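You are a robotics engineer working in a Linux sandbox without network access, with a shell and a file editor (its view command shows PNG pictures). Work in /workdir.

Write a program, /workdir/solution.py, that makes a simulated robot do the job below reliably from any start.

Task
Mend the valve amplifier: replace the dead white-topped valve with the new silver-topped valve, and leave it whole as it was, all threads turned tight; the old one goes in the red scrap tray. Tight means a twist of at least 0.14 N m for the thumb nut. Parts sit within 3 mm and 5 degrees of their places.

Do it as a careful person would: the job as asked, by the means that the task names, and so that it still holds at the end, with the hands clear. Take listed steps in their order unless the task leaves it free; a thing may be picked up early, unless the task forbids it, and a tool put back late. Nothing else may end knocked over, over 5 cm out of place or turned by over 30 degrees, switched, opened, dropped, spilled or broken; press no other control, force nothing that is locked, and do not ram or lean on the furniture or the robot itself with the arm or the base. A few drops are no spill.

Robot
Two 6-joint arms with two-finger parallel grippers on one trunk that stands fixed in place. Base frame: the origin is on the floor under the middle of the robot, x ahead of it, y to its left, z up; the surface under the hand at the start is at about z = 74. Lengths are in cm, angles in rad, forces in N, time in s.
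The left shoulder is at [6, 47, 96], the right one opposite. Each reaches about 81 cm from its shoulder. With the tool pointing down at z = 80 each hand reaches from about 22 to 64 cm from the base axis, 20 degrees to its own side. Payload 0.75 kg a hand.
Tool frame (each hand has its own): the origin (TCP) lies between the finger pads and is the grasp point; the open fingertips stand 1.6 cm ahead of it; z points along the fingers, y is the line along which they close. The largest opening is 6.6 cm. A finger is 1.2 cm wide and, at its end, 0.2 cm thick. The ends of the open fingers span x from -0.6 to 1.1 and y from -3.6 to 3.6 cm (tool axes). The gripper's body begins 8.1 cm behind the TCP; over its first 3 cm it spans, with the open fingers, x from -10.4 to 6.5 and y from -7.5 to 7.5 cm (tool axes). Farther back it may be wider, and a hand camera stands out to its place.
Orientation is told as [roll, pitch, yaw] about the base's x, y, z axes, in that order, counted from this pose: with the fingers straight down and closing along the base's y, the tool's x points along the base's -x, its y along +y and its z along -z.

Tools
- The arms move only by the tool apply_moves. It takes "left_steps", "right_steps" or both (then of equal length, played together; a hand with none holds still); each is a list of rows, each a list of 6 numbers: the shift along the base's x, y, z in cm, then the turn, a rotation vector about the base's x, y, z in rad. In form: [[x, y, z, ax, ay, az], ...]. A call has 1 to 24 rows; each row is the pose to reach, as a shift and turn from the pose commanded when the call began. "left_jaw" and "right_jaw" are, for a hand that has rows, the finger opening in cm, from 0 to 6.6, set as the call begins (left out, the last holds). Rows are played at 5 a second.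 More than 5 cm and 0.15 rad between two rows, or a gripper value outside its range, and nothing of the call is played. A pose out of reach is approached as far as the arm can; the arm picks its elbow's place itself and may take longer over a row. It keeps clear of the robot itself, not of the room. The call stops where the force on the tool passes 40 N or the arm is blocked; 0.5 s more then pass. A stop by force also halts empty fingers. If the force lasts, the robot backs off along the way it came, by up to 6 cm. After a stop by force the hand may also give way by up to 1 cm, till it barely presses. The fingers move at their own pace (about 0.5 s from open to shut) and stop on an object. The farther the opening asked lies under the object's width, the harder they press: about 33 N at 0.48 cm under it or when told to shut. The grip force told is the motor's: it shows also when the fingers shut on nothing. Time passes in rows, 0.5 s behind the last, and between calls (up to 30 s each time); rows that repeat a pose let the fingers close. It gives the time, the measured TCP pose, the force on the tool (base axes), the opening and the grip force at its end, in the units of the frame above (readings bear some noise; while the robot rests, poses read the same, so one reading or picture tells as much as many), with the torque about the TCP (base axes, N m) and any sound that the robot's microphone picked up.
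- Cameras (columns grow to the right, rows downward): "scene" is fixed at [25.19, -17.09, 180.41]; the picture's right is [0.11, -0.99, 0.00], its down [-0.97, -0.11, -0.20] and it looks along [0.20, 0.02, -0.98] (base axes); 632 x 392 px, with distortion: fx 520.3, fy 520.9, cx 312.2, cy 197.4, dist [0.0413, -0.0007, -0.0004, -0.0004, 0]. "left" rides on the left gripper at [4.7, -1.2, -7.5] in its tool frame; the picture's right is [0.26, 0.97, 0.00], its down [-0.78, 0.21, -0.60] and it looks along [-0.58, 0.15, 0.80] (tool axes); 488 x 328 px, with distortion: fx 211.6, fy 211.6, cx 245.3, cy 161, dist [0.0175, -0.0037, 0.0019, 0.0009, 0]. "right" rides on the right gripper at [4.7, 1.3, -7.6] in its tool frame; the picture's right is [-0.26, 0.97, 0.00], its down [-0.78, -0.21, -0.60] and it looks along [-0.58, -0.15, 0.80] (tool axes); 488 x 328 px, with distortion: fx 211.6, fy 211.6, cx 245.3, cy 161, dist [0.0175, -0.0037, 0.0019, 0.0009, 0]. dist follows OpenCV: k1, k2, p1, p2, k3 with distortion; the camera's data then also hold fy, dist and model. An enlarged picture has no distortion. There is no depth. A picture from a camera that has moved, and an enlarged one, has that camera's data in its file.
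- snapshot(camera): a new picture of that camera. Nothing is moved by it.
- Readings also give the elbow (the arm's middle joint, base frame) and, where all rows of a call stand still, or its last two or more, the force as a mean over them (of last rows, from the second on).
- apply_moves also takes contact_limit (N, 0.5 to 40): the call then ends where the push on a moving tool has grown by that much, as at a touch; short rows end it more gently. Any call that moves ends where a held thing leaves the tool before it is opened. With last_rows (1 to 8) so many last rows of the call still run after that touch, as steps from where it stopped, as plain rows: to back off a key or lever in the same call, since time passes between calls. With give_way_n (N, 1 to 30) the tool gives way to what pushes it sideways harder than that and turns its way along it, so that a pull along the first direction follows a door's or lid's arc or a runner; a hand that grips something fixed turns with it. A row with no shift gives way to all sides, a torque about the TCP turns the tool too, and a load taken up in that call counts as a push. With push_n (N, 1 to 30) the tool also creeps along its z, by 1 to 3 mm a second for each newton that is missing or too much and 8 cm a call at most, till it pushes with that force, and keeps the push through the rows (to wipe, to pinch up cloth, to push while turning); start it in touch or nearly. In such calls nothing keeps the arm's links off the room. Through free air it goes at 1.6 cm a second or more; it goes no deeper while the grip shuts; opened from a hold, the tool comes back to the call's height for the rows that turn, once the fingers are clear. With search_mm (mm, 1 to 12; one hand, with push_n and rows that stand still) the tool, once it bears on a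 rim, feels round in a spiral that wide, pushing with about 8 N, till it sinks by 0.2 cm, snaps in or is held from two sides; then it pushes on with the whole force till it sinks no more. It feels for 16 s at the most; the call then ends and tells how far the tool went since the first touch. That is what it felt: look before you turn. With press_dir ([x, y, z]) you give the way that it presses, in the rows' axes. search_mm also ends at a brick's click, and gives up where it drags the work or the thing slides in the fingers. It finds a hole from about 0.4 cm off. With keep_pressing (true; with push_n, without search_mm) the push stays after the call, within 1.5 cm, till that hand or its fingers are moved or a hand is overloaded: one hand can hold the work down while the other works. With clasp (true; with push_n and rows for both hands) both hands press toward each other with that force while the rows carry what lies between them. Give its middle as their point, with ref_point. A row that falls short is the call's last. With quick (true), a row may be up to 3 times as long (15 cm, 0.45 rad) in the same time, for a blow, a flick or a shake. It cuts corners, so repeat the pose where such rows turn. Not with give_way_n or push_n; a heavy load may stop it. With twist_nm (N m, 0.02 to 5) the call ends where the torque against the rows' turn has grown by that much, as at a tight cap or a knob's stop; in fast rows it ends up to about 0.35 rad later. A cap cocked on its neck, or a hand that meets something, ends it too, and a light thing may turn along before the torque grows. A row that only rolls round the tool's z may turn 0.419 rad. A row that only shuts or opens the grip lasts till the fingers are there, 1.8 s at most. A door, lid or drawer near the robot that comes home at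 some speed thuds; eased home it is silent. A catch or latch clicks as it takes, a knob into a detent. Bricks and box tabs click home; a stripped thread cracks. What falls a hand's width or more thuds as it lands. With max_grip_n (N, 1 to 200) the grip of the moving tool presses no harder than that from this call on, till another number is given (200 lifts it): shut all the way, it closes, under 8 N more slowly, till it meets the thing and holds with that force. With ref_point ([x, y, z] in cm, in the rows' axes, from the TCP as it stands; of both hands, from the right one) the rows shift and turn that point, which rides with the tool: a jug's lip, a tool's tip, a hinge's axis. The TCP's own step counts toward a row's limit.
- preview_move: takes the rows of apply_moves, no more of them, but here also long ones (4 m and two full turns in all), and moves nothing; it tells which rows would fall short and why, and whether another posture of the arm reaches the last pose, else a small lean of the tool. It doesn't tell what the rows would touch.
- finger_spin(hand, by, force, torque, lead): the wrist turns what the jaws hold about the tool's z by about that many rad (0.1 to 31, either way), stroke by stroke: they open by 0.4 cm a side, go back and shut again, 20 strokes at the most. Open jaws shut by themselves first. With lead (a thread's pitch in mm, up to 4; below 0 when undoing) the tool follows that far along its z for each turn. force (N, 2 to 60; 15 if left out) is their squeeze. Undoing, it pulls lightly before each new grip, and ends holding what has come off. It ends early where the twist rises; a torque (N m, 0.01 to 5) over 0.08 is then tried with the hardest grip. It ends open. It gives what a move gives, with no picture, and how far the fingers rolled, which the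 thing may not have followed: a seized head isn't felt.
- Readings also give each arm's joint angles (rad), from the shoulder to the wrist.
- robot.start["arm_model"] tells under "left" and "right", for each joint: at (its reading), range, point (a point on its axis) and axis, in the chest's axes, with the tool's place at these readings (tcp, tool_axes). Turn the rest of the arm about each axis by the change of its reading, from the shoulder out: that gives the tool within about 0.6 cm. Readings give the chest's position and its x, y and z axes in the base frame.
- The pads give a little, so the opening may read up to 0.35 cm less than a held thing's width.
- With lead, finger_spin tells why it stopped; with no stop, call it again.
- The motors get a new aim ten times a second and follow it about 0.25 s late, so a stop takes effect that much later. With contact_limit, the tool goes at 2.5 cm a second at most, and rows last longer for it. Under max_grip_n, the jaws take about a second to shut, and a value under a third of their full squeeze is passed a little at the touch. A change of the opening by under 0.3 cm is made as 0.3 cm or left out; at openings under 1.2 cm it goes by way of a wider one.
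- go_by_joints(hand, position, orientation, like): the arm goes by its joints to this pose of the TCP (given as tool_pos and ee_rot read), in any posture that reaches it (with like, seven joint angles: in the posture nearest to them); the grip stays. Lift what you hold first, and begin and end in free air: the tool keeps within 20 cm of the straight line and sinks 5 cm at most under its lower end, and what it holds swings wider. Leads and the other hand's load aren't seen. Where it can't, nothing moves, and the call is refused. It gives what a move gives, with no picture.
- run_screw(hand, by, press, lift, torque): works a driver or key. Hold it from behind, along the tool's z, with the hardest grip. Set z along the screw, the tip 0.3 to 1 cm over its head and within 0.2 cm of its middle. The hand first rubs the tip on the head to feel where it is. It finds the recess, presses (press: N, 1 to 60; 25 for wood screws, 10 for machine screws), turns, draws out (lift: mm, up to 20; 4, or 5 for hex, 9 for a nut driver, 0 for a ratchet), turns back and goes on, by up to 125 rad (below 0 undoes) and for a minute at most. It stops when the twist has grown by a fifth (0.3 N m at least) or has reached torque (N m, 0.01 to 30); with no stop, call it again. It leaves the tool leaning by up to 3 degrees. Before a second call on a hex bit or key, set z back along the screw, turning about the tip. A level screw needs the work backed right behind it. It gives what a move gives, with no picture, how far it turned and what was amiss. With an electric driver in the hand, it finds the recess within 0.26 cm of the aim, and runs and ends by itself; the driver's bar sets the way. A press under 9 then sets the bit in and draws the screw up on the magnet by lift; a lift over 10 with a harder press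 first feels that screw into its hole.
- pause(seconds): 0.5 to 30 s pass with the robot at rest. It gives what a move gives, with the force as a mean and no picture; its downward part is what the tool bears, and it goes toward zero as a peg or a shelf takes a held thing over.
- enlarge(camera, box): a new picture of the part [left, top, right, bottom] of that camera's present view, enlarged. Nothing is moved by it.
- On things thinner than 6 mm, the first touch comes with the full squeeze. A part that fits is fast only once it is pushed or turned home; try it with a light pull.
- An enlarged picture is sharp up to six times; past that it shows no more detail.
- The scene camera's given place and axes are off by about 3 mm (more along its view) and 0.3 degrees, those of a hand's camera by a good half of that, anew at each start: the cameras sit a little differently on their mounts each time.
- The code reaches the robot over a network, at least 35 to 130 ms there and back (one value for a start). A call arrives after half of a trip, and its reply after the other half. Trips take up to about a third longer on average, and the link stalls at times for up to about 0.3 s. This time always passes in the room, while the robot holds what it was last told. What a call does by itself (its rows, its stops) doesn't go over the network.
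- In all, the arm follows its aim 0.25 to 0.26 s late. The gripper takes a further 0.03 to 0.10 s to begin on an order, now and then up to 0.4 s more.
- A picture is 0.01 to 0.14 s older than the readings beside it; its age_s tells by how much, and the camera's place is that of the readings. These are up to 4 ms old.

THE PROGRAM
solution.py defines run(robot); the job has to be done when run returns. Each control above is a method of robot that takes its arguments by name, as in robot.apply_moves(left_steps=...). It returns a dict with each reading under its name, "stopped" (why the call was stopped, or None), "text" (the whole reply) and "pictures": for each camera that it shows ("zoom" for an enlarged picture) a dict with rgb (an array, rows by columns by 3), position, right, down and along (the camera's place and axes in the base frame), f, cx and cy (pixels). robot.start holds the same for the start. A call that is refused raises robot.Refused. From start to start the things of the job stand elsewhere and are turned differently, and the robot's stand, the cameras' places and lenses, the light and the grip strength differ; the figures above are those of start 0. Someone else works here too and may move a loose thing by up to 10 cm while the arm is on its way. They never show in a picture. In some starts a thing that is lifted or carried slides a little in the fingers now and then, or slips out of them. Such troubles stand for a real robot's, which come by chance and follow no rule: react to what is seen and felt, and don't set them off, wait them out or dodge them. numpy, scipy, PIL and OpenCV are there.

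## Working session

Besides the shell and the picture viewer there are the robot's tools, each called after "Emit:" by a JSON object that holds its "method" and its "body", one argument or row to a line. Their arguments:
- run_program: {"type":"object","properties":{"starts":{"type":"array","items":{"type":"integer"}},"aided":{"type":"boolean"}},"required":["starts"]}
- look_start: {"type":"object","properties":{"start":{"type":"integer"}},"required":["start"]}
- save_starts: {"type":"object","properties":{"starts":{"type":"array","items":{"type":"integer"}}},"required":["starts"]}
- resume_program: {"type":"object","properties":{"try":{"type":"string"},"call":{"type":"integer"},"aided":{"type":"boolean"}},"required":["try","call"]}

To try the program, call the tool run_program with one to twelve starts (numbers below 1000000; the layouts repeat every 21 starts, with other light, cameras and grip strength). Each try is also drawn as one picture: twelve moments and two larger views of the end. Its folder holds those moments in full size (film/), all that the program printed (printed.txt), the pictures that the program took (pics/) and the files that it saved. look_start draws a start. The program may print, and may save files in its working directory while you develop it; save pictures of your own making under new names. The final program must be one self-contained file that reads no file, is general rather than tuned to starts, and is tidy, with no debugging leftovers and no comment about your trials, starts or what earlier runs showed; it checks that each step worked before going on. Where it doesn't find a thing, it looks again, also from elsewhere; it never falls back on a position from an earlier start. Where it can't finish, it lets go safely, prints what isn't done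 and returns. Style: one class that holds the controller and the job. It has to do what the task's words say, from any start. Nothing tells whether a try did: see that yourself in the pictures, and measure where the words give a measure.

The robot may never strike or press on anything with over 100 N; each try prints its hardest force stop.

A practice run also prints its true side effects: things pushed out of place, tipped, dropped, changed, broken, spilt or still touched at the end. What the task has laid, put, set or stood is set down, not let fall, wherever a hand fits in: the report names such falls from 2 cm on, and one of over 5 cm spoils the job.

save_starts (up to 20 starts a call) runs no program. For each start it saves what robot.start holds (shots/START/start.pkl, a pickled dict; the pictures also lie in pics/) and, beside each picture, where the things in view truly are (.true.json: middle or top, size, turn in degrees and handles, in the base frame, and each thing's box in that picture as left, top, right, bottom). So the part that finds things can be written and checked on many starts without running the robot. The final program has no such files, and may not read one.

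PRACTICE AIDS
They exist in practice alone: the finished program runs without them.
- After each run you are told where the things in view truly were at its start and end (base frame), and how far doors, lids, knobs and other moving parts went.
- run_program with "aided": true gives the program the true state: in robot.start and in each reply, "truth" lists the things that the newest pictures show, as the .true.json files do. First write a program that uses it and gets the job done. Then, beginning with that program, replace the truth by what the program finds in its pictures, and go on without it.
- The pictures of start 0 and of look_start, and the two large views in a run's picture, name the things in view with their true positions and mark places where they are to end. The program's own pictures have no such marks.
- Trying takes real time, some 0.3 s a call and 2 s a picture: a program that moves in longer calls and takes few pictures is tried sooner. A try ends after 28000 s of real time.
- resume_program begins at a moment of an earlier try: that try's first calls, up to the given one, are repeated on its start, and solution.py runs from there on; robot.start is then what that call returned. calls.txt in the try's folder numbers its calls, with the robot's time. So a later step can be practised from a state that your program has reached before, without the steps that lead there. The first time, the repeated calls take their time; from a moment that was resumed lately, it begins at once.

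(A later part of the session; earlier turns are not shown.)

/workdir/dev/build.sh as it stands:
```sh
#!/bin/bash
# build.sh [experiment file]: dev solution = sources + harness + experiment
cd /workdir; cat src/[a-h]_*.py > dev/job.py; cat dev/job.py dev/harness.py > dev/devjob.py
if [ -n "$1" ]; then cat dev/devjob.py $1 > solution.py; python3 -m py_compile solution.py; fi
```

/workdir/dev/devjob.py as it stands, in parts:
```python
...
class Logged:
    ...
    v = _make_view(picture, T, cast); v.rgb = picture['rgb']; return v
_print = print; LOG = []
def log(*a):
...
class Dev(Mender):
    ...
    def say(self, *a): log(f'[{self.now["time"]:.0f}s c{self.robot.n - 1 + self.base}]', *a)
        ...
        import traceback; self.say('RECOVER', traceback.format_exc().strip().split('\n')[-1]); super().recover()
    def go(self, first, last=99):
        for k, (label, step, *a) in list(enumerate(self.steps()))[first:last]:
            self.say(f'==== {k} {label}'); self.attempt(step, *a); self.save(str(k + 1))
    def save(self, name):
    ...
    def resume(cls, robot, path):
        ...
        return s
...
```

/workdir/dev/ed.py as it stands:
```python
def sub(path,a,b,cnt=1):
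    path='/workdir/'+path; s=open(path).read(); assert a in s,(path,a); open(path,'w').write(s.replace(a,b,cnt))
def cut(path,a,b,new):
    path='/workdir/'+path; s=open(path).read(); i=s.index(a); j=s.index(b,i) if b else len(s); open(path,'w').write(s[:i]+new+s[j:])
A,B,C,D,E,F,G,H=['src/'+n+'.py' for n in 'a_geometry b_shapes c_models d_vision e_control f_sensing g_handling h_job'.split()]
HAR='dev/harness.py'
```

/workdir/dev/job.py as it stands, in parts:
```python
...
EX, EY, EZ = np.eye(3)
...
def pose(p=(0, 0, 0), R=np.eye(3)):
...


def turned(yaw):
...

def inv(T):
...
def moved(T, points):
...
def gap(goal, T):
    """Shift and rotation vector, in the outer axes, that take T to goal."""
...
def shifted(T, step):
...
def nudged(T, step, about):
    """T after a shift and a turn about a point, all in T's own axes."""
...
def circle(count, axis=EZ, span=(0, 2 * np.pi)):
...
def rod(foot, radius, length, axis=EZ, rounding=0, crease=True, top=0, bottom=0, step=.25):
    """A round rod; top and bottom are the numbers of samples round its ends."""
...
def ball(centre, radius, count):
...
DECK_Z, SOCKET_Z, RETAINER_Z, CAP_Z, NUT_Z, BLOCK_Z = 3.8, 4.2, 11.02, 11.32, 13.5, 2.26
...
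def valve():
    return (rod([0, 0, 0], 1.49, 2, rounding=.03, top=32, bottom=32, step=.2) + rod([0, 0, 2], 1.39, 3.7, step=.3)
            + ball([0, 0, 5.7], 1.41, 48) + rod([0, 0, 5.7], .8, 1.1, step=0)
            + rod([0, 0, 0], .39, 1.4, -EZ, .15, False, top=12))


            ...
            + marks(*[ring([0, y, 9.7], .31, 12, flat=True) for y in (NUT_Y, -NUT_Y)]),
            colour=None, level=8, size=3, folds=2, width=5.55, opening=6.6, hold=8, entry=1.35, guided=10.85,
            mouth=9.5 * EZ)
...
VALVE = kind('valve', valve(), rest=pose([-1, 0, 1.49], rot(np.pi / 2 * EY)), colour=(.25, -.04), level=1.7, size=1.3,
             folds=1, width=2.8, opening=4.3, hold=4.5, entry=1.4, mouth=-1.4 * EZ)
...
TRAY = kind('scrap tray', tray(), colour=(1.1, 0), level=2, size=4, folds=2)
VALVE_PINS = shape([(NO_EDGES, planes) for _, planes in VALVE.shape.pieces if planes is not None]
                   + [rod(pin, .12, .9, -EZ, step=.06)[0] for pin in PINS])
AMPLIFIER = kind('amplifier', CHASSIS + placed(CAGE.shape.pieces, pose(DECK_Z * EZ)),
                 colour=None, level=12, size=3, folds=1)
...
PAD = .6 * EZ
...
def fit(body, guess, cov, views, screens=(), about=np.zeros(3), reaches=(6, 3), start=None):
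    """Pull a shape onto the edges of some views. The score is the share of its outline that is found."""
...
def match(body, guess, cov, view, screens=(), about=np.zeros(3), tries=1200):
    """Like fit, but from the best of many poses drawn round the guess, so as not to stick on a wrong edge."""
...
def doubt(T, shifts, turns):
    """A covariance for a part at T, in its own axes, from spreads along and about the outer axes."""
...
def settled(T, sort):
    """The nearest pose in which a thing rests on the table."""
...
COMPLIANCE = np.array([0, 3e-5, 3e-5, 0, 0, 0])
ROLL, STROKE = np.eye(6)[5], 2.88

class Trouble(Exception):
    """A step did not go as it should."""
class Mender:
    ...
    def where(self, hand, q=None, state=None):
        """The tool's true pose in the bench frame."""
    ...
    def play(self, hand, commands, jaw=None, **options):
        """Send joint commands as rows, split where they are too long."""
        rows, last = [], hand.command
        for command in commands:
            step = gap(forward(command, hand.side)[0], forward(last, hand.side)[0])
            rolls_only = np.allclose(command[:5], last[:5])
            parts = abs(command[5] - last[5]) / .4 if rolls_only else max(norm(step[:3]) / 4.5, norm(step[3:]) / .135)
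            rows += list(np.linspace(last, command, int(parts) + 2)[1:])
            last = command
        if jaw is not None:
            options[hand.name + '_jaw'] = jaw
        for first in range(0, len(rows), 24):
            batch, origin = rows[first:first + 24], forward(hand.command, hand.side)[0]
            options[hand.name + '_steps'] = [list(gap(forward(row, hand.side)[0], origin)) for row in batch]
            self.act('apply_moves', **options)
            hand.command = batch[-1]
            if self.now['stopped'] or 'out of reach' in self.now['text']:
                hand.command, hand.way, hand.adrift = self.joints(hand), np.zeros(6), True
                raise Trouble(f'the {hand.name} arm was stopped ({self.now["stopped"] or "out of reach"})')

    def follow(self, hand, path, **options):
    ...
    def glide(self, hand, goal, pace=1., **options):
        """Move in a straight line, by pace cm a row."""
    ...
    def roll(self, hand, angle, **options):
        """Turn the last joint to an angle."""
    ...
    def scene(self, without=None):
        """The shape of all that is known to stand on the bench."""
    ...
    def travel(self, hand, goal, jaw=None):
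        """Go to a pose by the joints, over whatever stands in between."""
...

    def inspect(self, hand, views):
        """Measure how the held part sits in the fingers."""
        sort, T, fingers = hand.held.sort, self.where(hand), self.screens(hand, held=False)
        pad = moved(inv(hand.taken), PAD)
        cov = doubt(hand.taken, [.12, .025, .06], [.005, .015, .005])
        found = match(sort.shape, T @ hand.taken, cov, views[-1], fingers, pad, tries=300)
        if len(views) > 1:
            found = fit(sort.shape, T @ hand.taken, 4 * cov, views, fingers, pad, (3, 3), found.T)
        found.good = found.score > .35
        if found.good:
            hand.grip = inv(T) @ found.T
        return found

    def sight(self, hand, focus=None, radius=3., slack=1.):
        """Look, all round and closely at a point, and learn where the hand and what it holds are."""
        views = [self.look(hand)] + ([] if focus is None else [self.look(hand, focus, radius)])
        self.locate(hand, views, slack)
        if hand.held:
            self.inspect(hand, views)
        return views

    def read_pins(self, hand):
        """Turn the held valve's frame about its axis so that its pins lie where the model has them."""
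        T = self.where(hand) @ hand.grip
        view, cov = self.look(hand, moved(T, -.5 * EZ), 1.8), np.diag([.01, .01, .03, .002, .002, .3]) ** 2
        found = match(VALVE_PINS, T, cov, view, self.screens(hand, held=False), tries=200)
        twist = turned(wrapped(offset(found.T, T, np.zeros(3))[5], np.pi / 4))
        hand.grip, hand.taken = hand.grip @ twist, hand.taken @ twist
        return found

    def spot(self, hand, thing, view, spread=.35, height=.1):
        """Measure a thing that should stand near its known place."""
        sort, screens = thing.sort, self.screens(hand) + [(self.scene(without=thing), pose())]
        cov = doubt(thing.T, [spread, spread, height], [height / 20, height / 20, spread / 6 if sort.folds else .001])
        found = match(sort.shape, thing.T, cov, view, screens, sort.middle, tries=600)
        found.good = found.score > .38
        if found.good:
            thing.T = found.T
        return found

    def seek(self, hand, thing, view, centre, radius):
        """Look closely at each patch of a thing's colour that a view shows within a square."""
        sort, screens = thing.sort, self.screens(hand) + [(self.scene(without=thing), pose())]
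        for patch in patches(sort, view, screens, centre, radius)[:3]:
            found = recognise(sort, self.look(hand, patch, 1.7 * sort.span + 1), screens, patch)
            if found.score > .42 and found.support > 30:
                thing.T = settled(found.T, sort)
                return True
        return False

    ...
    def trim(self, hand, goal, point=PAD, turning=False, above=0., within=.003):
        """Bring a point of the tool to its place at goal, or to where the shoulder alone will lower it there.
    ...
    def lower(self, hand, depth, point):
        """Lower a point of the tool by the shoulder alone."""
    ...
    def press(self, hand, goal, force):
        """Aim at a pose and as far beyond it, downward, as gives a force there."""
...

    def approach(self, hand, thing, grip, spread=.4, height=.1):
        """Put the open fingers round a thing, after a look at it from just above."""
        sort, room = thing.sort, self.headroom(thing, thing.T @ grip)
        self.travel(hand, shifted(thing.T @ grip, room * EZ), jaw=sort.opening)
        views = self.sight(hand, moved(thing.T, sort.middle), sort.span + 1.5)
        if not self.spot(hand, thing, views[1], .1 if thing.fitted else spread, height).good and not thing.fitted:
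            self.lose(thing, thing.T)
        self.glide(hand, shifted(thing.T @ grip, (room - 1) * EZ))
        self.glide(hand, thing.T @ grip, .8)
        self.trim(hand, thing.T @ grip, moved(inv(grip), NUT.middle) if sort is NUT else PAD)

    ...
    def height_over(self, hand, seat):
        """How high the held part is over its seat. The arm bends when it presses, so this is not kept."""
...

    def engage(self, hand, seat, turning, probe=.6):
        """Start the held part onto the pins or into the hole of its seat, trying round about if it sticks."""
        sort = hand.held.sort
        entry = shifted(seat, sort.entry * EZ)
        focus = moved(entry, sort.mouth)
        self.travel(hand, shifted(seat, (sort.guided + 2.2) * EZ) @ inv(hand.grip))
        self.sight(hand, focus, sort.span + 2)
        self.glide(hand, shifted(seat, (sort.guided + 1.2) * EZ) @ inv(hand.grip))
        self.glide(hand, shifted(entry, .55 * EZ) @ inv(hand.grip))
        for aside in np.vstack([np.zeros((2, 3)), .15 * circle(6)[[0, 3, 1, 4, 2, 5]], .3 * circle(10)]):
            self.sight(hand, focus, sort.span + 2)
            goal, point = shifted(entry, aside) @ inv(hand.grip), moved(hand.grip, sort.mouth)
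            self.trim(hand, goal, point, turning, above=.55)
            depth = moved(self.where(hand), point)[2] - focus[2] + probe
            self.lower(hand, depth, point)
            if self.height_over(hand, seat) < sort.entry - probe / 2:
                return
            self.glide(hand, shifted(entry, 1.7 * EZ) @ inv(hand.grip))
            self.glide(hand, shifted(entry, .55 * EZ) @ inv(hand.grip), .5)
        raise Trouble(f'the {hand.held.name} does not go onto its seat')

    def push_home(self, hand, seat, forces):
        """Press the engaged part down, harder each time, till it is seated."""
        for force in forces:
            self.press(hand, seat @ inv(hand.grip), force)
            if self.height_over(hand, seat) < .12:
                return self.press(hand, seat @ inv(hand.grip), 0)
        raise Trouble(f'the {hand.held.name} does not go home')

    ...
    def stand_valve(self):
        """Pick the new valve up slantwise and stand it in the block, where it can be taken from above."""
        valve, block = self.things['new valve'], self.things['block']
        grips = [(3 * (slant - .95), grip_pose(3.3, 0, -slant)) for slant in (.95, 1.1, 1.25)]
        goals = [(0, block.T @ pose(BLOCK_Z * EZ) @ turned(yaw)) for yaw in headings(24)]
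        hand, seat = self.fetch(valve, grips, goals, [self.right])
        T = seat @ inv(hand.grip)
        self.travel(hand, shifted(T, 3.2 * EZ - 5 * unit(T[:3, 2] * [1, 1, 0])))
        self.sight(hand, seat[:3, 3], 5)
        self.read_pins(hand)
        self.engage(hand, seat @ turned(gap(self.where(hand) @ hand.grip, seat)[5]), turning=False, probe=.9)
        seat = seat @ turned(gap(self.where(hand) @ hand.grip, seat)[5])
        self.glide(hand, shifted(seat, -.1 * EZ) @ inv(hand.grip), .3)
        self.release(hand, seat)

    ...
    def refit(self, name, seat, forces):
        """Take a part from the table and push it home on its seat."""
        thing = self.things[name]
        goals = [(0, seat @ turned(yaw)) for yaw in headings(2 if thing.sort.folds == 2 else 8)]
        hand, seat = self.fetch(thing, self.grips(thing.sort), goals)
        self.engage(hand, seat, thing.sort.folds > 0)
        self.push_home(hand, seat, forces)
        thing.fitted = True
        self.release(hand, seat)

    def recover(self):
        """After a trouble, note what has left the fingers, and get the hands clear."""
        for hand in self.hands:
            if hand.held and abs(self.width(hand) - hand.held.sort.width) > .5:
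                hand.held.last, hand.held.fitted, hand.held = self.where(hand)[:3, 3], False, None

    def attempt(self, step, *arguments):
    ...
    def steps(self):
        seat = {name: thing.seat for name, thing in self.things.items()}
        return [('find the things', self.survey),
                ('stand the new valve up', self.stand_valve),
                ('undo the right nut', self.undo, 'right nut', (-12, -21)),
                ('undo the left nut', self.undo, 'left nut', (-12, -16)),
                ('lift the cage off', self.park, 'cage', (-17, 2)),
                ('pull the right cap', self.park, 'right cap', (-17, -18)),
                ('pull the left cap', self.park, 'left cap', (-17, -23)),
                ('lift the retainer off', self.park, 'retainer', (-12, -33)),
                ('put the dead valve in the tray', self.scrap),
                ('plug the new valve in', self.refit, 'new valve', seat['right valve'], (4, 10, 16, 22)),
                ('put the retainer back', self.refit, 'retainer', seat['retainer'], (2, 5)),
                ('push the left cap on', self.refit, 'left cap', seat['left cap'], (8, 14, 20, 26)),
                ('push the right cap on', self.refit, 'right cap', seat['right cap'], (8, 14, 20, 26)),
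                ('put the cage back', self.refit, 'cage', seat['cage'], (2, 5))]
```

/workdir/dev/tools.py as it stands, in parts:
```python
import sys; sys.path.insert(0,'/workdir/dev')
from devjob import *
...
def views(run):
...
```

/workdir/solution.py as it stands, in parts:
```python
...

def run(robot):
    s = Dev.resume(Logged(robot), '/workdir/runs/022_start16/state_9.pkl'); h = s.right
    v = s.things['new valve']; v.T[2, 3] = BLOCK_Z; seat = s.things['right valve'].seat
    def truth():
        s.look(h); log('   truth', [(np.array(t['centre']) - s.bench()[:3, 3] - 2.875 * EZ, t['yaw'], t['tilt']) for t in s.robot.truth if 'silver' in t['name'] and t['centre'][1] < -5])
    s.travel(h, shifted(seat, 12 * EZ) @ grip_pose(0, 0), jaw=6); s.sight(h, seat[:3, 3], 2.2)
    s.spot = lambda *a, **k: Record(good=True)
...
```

View /tmp/m.png

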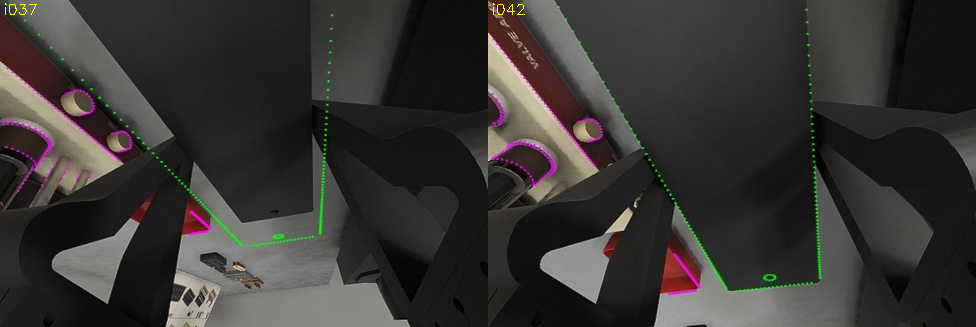

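```bash
cd /workdir; python3 - <<'E'
import sys; sys.path.insert(0,'dev')
from ed import *
# valve model, no pin reading
sub(C,'''rod([0, 0, 0], 1.49, 2, rounding=.03, top=32, bottom=32, step=.2) + rod([0, 0, 2], 1.39, 3.7, step=.3)
            + ball([0, 0, 5.7], 1.41, 48)''','''rod([0, 0, 0], 1.48, 2, rounding=.03, top=32, bottom=32, step=.2) + rod([0, 0, 2], 1.41, 3.7, step=.3)
            + ball([0, 0, 5.77], 1.41, 48)''')
cut(C,"VALVE_PINS =","AMPLIFIER =","")
sub(C,"opening=6.6, hold=8,","opening=6.6, hold=7.4,")
cut(F,"    def read_pins(","    def spot(","")
cut(HAR,"    def read_pins(","    def recover(","")
cut(F,"    def inspect(","    def sight(",'''    def inspect(self, hand, views):
        """Measure how the held part sits in the fingers: about as it was taken, unless it has clearly slid."""
        sort, T, fingers = hand.held.sort, self.where(hand), self.screens(hand, held=False)
        pad, fits = moved(inv(hand.taken), PAD), []
        for shifts, pitch in ([.12, .025, .08], .015), ([.5, .025, .9], .12):
            cov = doubt(hand.taken, shifts, [.005, pitch, .005])
            found = match(sort.shape, T @ hand.taken, cov, views[-1], fingers, pad, tries=600)
            fits.append(fit(sort.shape, T @ hand.taken, 4 * cov, views, fingers, pad, (3, 3), found.T))
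        slid = fits[1].score > fits[0].score + .07
        found = fits[int(slid)]
        found.good = found.score > .35
        if found.good:
            hand.grip = inv(T) @ found.T
            hand.taken = hand.grip if slid else hand.taken
        return found

''')
cut(F,"    def spot(","    def seek(",'''    def spot(self, hand, thing, view, spread=.35, height=.04):
        """Measure a thing that should be near its known place. One that rests on something keeps its height."""
        sort, screens = thing.sort, self.screens(hand) + [(self.scene(without=thing), pose())]
        cov = doubt(thing.T, [spread, spread, height], [height / 10, height / 10, spread / 6 if sort.folds else .001])
        found = match(sort.shape, thing.T, cov, view, screens, sort.middle, tries=600)
        found.good = found.score > .38
        if found.good and not thing.fitted:
            step = np.r_[moved(found.T, sort.middle) - moved(thing.T, sort.middle), gap(found.T, thing.T)[3:]]
            axes = np.kron(np.eye(2), thing.T[:3, :3].T)
            thing.T = nudged(thing.T, axes @ (step * [1, 1, 0, 0, 0, 1]), sort.middle) if height < .1 else found.T
        return found

''')
sub(G,"def approach(self, hand, thing, grip, spread=.4, height=.1):","def approach(self, hand, thing, grip, spread=.4, height=.04):")
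sub(E,'''                raise Trouble(f'the {hand.name} arm was stopped ({self.now["stopped"] or "out of reach"})')
''','''                if self.now['stopped'] or np.abs(hand.command - batch[-1]).max() > .1:
                    raise Trouble(f'the {hand.name} arm was stopped ({self.now["stopped"] or "out of reach"})')
''')
cut(G,"    def engage(",None,'''    def engage(self, hand, seat, feel=False):
        """Start the held part onto the pins or into the hole of its seat, trying round about if it sticks.

        With feel it is twisted till its pins drop in. Gives the seat, turned as the part then is.
        """
        sort = hand.held.sort
        focus, keyed = moved(seat, sort.mouth + sort.entry * EZ), sort.folds == 2

        def over(height):
            return shifted(seat, height * EZ) @ inv(hand.grip)

        self.travel(hand, over(sort.guided + 2.4))
        self.sight(hand, focus, sort.span + 2)
        self.glide(hand, over(sort.guided + 1.4))
        for aside in np.vstack([np.zeros((3, 3)), .13 * circle(6)[[0, 3, 1, 4, 2, 5]], .25 * circle(6)]):
            self.glide(hand, over(sort.entry + 1.4))
            self.glide(hand, over(sort.entry + HOVER), .4)
            self.sight(hand, focus, sort.span + 2)
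            point = moved(hand.grip, sort.mouth)
            self.trim(hand, shifted(over(sort.entry), aside), point, keyed, above=HOVER)
            self.lower(hand, moved(self.where(hand), point)[2] - focus[2] + .8, point)
            if feel:
                self.twist_in(hand, point)
            if self.height_over(hand, seat) < sort.entry - .4:
                return seat @ turned(0 if keyed else gap(self.where(hand) @ hand.grip, seat)[5])
        raise Trouble(f'the {hand.held.name} does not go onto its seat')

    def twist_in(self, hand, point):
        """Turn a valve that bears on its pins, by one pin's spacing at the most, till it sinks."""
        start, way = moved(self.where(hand), point)[2], -np.sign(hand.command[5])
        for _ in range(9):
            if moved(self.where(hand), point)[2] < min(start - .25, SOCKET_Z - .2):
                return self.lower(hand, .5, point)
            self.roll(hand, hand.command[5] + .1 * way)

    def push_home(self, hand, seat, force):
        """Press the engaged part down onto its seat, and see that it is there."""
        for share in (.3, .7, 1):
            self.press(hand, seat @ inv(hand.grip), share * force)
        height = self.height_over(hand, seat)
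        self.press(hand, shifted(seat, height * EZ) @ inv(hand.grip), 0)
        if height > .45:
            raise Trouble(f'the {hand.held.name} does not go home')
''')
sub(E,"ROLL, STROKE = np.eye(6)[5], 2.88","ROLL, STROKE, HOVER = np.eye(6)[5], 2.88, .6")
cut(H,"        T = seat @ inv(hand.grip)\n","        self.glide(hand, shifted(seat, -.1","        seat = self.engage(hand, seat)\n")
sub(H,'''seat, forces):''','''seat, force):''')
sub(H,'''        self.engage(hand, seat, thing.sort.folds > 0)
        self.push_home(hand, seat, forces)''','''        seat = self.engage(hand, seat, feel=thing.sort is VALVE)
        self.push_home(hand, seat, force)''')
sub(H,"(4, 10, 16, 22)","20"); sub(H,"(2, 5))","4)",2); sub(H,"(8, 14, 20, 26)","20",2)
E
cat > /tmp/exp.py <<'E'

def run(robot):
    s = Dev.resume(Logged(robot), '/workdir/runs/022_start16/state_9.pkl')
    for t in s.things.values():
        if t.name in ('cage', 'retainer') or 'cap' in t.name or 'nut' in t.name: t.T = settled(t.T, t.sort)
    s.things['new valve'].T[2, 3] = BLOCK_Z
    s.go(9, 14)
E
python3 - <<'E'
import sys; sys.path.insert(0,'/workdir/dev')
from ed import *
sub(HAR,'''    def go(self, first, last=99):
        for k, (label, step, *a) in list(enumerate(self.steps()))[first:last]:
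            self.say(f'==== {k} {label}'); self.attempt(step, *a); self.save(str(k + 1))''','''    def attempt(self, step, *a):
        if STRICT: return step(*a)
        return super().attempt(step, *a)
    def go(self, first, last=99):
        for k, (label, step, *a) in list(enumerate(self.steps()))[first:last]:
            self.say(f'==== {k} {label}'); self.attempt(step, *a); self.save(str(k + 1))''')
sub(HAR,"_print = print; LOG = []","_print = print; LOG = []; STRICT = False")
E
sed -i 's/^def run(robot):/STRICT = True\ndef run(robot):/' /tmp/exp.py
cat > dev/brief.sh <<'E'
#!/bin/bash
# brief.sh run [pattern]: log without the routine good fits
awk '!( ($2=="locate" && $NF!="BAD") || ($2=="recognise") || /CHECKPOINT/ )' /workdir/runs/$1/log.txt | sed 's/  */ /g; s/\[ /[/g; s/ \]/]/g' | cut -c1-150
E
chmod +x dev/brief.sh; dev/build.sh /tmp/exp.py
```

```text
(no output)
```

Emit:
{"method": "resume_program", "body": {
  "try": "022_start16",
  "call": 301,
  "aided": true
}}

```text
start 16: the program ran to its end; ended at 719 s after 189 calls; force stops 0; side effects: none; picture: runs/024_start16/film.png
truly, at the start (base frame, cm): valve cage middle [45.7, -5.0, 82.6], turned -90.0 degrees; silver-topped valve middle [45.7, -2.6, 81.1], turned -90.0 degrees; silver-topped valve middle [37.1, -33.7, 75.5], turned -41.0 degrees; thumb nut middle [45.7, 2.8, 88.2], turned -90.0 degrees; thumb nut middle [45.7, -12.8, 88.2], turned -90.0 degrees; dead white-topped valve middle [45.7, -7.4, 81.1], turned -90.0 degrees; amp scrap top [46.0, 18.2, 74.4], turned -90.0 degrees; amplifier chassis middle [48.0, -5.0, 81.3], turned -90.0 degrees; red scrap tray middle [46.0, 18.2, 75.4], turned -90.0 degrees
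truly, at the end (base frame, cm): valve retainer middle [45.7, -5.0, 85.1], turned -90.0 degrees; valve cage middle [45.6, -5.1, 82.6], turned -90.0 degrees; silver-topped valve middle [45.7, -2.6, 81.1], turned -90.0 degrees; silver-topped valve middle [45.7, -7.4, 81.1], turned -47.0 degrees; thumb nut middle [33.8, 11.1, 74.7], turned -142.0 degrees; thumb nut middle [33.5, -26.1, 74.7], turned -137.0 degrees; dead white-topped valve middle [45.8, 18.4, 75.9], turned 1.0 degrees; amp scrap top [45.6, 18.2, 74.4], turned -89.0 degrees; amplifier chassis middle [47.9, -5.0, 81.3], turned -90.0 degrees; red scrap tray middle [45.6, 18.2, 75.4], turned -89.0 degrees; amplifier leaflet middle [73.5, -18.2, 87.3], turned -100.0 degrees; pickup cover middle [51.5, 51.5, 74.9], turned -90.0 degrees; cream coil middle [47.5, 64.0, 74.6], turned -86.0 degrees
```

```bash
cd /workdir; dev/brief.sh 024_start16 | head -90
```

```text
[500s c301] ==== 9 plug the new valve in
[500s c301] plan new valve 0.08 0.3s right [0.48 0.51 1.7 -0.02 0.92 -0.04] -> [0. -2.4 4.2] [0.8 0.87 0.95 -0.02 1.3 -0.77]
 v70 spot new valve 0.51 n69 [-0.13 -22.06 2.25] by [0.04 0. -0.01] [0. -0.1 0.] 
 trim [0.02 0.04 -0.05] -> [0.02 0.04 -0.05] [0.1 -0.1 0.1] 0 calls
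[511s c308] grasp new valve 2.7 [-1.2 -0.8 3.9]
 v72 inspect new valve 0.71 n129 [-0.05 0.01 0.17] [0.3 -0.1 -0.] 
 v74 inspect new valve 0.67 n143 [-0.07 -0.01 0.04] [0. 0.3 0.] 
 trim [-0.09 -0.22 0.41] -> [0.06 0.08 0.46] [0. -0.1 0.1] 6 calls
 v75 inspect new valve 0.69 n68 [-0.04 -0.01 0.08] [0.2 -0.8 0.] 
[536s c333] height new valve seen 0.42 joints [-0.03 -0.03 0.48] force [-1.3 -1.2 2.4]
 heard: snap call 35
 v76 inspect new valve 0.71 n68 [-0.03 -0.02 0.02] [0.1 -0.8 0.] 
[541s c337] height new valve seen 0.23 joints [-0.02 0.03 0.14] force [-7.8 -7.9 21.9]
[543s c338] release new valve off [-0.03 0.02 0.26] force [-3.4 -2.9 -1.]
 v78 spot new valve 0.74 n68 [0.02 -2.36 4.21] by [0.02 0.04 0.01] [-0.1 0. 0.] 
[545s c342] ==== 10 put the retainer back
[545s c342] plan retainer 0.78 0.1s right [0.33 0.32 2.36 -0.02 0.44 -1.24] -> [0. 0. 11.02] [0.83 0.94 0.72 -0.02 1.47 -0.75]
 v79 locate r 0.75 n7 far 0.5 [-0.12 -0.03 -0.03] [-0.1 0.2 0.2] BAD
 v80 spot retainer 0.70 n177 [-12.24 -33.12 -0.06] by [-0.14 -0.07 -0.06] [0.3 0.1 0.1] 
 trim [-0.01 0.01 0.02] -> [-0.01 0.01 0.02] [0. 0. 0.3] 0 calls
[556s c348] grasp retainer 3.5 [-0.3 -0.6 11.3]
 v82 inspect retainer 0.69 n309 [-0.04 -0.02 0.11] [-0.1 -0.5 0.] 
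 v84 inspect retainer 0.74 n304 [-0.05 -0.02 0.11] [-0.1 -0.5 0.] 
 trim [-0.11 0.02 0.56] -> [0.08 0.06 0.77] [0.1 -0.6 0.] 3 calls
 v85 inspect retainer 0.76 n152 [-0.04 -0.01 0.11] [-0. -1.1 0.1] 
[573s c363] height retainer seen 0.64 joints [-0.09 -0.13 0.66] force [1. -0.2 3.1]
 v86 inspect retainer 0.70 n153 [-0.03 -0.01 0.1] [-0. -2. 0.] 
[578s c367] height retainer seen 0.06 joints [-0.07 -0.11 0.05] force [8.6 8.8 13.8]
[580s c368] release retainer off [-0.05 -0.03 0.32] force [7.8 7.4 0.8]
 v88 spot retainer 0.80 n173 [0. 0.04 11.01] by [0. 0.04 -0.01] [-0. 0. 0.] 
[582s c372] ==== 11 push the left cap on
[582s c372] plan left cap 1.00 0.8s right [0.73 0.46 2.1 -0.04 0.87 -0.04] -> [0. 5.6 11.32] [0.82 0.92 0.75 0.19 1.24 2.35]
 v89 locate r 0.55 n3 far 0.2 [-0.01 0.02 0.] [0. 0. 0.1] BAD
 v90 spot left cap 0.52 n44 [-17.11 -23.18 -0.03] by [-0.02 -0.09 -0.03] [0.1 -0.1 -0.] 
 trim [0. -0.05 -0.08] -> [0. -0.05 -0.08] [-0. 0. 0.1] 0 calls
[593s c378] grasp left cap 1.22 [-2.6 -1.9 2.5]
 v92 inspect left cap 0.55 n45 [0.02 0.03 0.08] [-0. 0.1 -0.] 
 v94 inspect left cap 0.58 n51 [0.03 -0.01 0.06] [-0. -0.2 -0.] 
 trim [0. -0. 0.56] -> [0.07 -0.01 0.48] [0.1 -0. 0.1] 4 calls
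 v95 inspect left cap 0.56 n26 [0.07 -0.01 0.] [-0. -0.1 -0.] 
[614s c395] height left cap seen 0.75 joints [-0.06 -0.03 0.67] force [-12. -12.2 -0.4]
 heard: snap call 95
 v96 inspect left cap 0.53 n26 [0.06 -0.01 0.] [-0. -0.4 0.] 
[619s c399] height left cap seen 0.06 joints [-0.01 0.04 0.02] force [-4.4 -6.1 22.7]
[621s c400] release left cap off [-0.07 0.06 0.] force [-3.6 -3.6 -0.1]
 v98 spot left cap 0.62 n34 [0. 5.59 11.32] by [0. -0.01 -0.] [0. 0. -0.] 
[623s c404] ==== 12 push the right cap on
[623s c404] plan right cap 0.55 0.6s right [0.83 0.38 2.2 -0.02 0.54 0.04] -> [0. -5.6 11.32] [0.75 0.73 1.08 -0.02 1.31 -0.82]
 v100 spot right cap 0.60 n61 [-16.92 -18.06 -0.02] by [0.04 0.08 -0.02] [0. -0. 0.] 
 trim [-0.16 -0.05 -0.13] -> [-0.03 -0.06 -0.13] [-0.1 -0.2 0.4] 1 calls
[638s c412] grasp right cap 1.25 [0.1 0.5 3.1]
 v102 inspect right cap 0.62 n38 [-0.11 -0.02 0.] [-0. -0.4 0.] 
 v104 inspect right cap 0.67 n50 [-0.07 -0.03 -0.06] [-0.1 -0.3 0.] 
 trim [-0. -0.11 0.6] -> [0.09 0.11 0.48] [0. -0.1 0.4] 5 calls
 v105 inspect right cap 0.68 n26 [-0.07 -0.02 -0.04] [-0. -0.2 0.] 
[656s c429] height right cap seen 0.87 joints [-0.03 0.02 0.87] force [-3.4 -2.8 3.4]
 v107 inspect right cap 0.68 n50 [-0.07 -0.03 -0.06] [-0.1 -0.3 0.] 
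 trim [0.03 -0.09 0.58] -> [-0.01 0.04 0.37] [-0. 0. -0.2] 6 calls
 v108 inspect right cap 0.67 n26 [-0.07 -0.02 -0.04] [-0. -0.1 0.] 
[667s c441] height right cap seen 0.70 joints [-0. 0.04 0.74] force [0.3 -1.5 4.2]
 heard: snap call 141
 v109 inspect right cap 0.63 n26 [-0.09 -0.02 -0.03] [-0. -0.4 0.] 
[671s c445] height right cap seen -0.06 joints [0.03 0.04 -0.09] force [7.3 7.4 23.1]
[673s c446] release right cap off [-0.03 0.1 -0.07] force [3.3 3.2 -2.4]
 v111 spot right cap 0.72 n51 [0. -5.6 11.32] by [0. 0. 0.] [-0. 0.1 0.] 
[676s c450] ==== 13 put the cage back
[676s c450] plan cage 0.29 0.1s right [1.08 0.58 1.56 0.07 0.85 -0.55] -> [0. 0. 3.8] [0.79 0.83 0.96 0.09 1.23 -0.82]
 v113 spot cage 0.86 n109 [-17.25 1.47 0.1] by [-0.1 -0.51 0.1] [-0. -0. -0.8] 
 trim [-0.13 -0.04 -0.08] -> [-0.01 -0.01 0.07] [-0.1 -0. 0.1] 3 calls
[687s c459] grasp cage 5.55 [-0.7 -0.8 3.2]
 v114 locate r 0.00 n0 far 0.0 [0. 0. 0.] [0. 0. 0.] BAD
 v115 inspect cage 0.89 n234 [-0.06 -0.03 -0.15] [-0.1 -0.1 0.2] 
 v116 locate r 0.81 n15 far 1.4 [0.1 -0.04 -0.01] [-0.2 -0.4 0.7] BAD
 v117 inspect cage 0.88 n233 [-0.07 -0.03 -0.14] [-0.1 -0.1 0.2] 
 trim [-0.09 -0.11 0.15] -> [-0. 0.02 -0.14] [-0. 0.1 -0.2] 10 calls
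 v118 locate r 0.58 n25 far 0.7 [0. -0.03 -0.01] [0.2 -0.2 -0.2] BAD
 v118 inspect cage 0.86 n116 [-0.07 -0.03 -0.14] [-0.1 -0.1 0.1] 
[709s c481] height cage seen 0.68 joints [-0.06 -0.03 0.68] force [-10.1 -10. -2.1]
 v119 inspect cage 0.83 n116 [-0.06 -0.03 -0.15] [-0.1 0. 0.1] 
[714s c485] height cage seen 0.07 joints [-0.02 0. -0.05] force [2.2 1.9 9.4]
[716s c486] release cage off [-0.05 -0.05 -0.05] force [7.2 8.3 0.4]
 v121 spot cage 0.75 n109 [-0. -0.05 3.81] by [-0. -0.05 0.01] [0. 0. -0.] 
```

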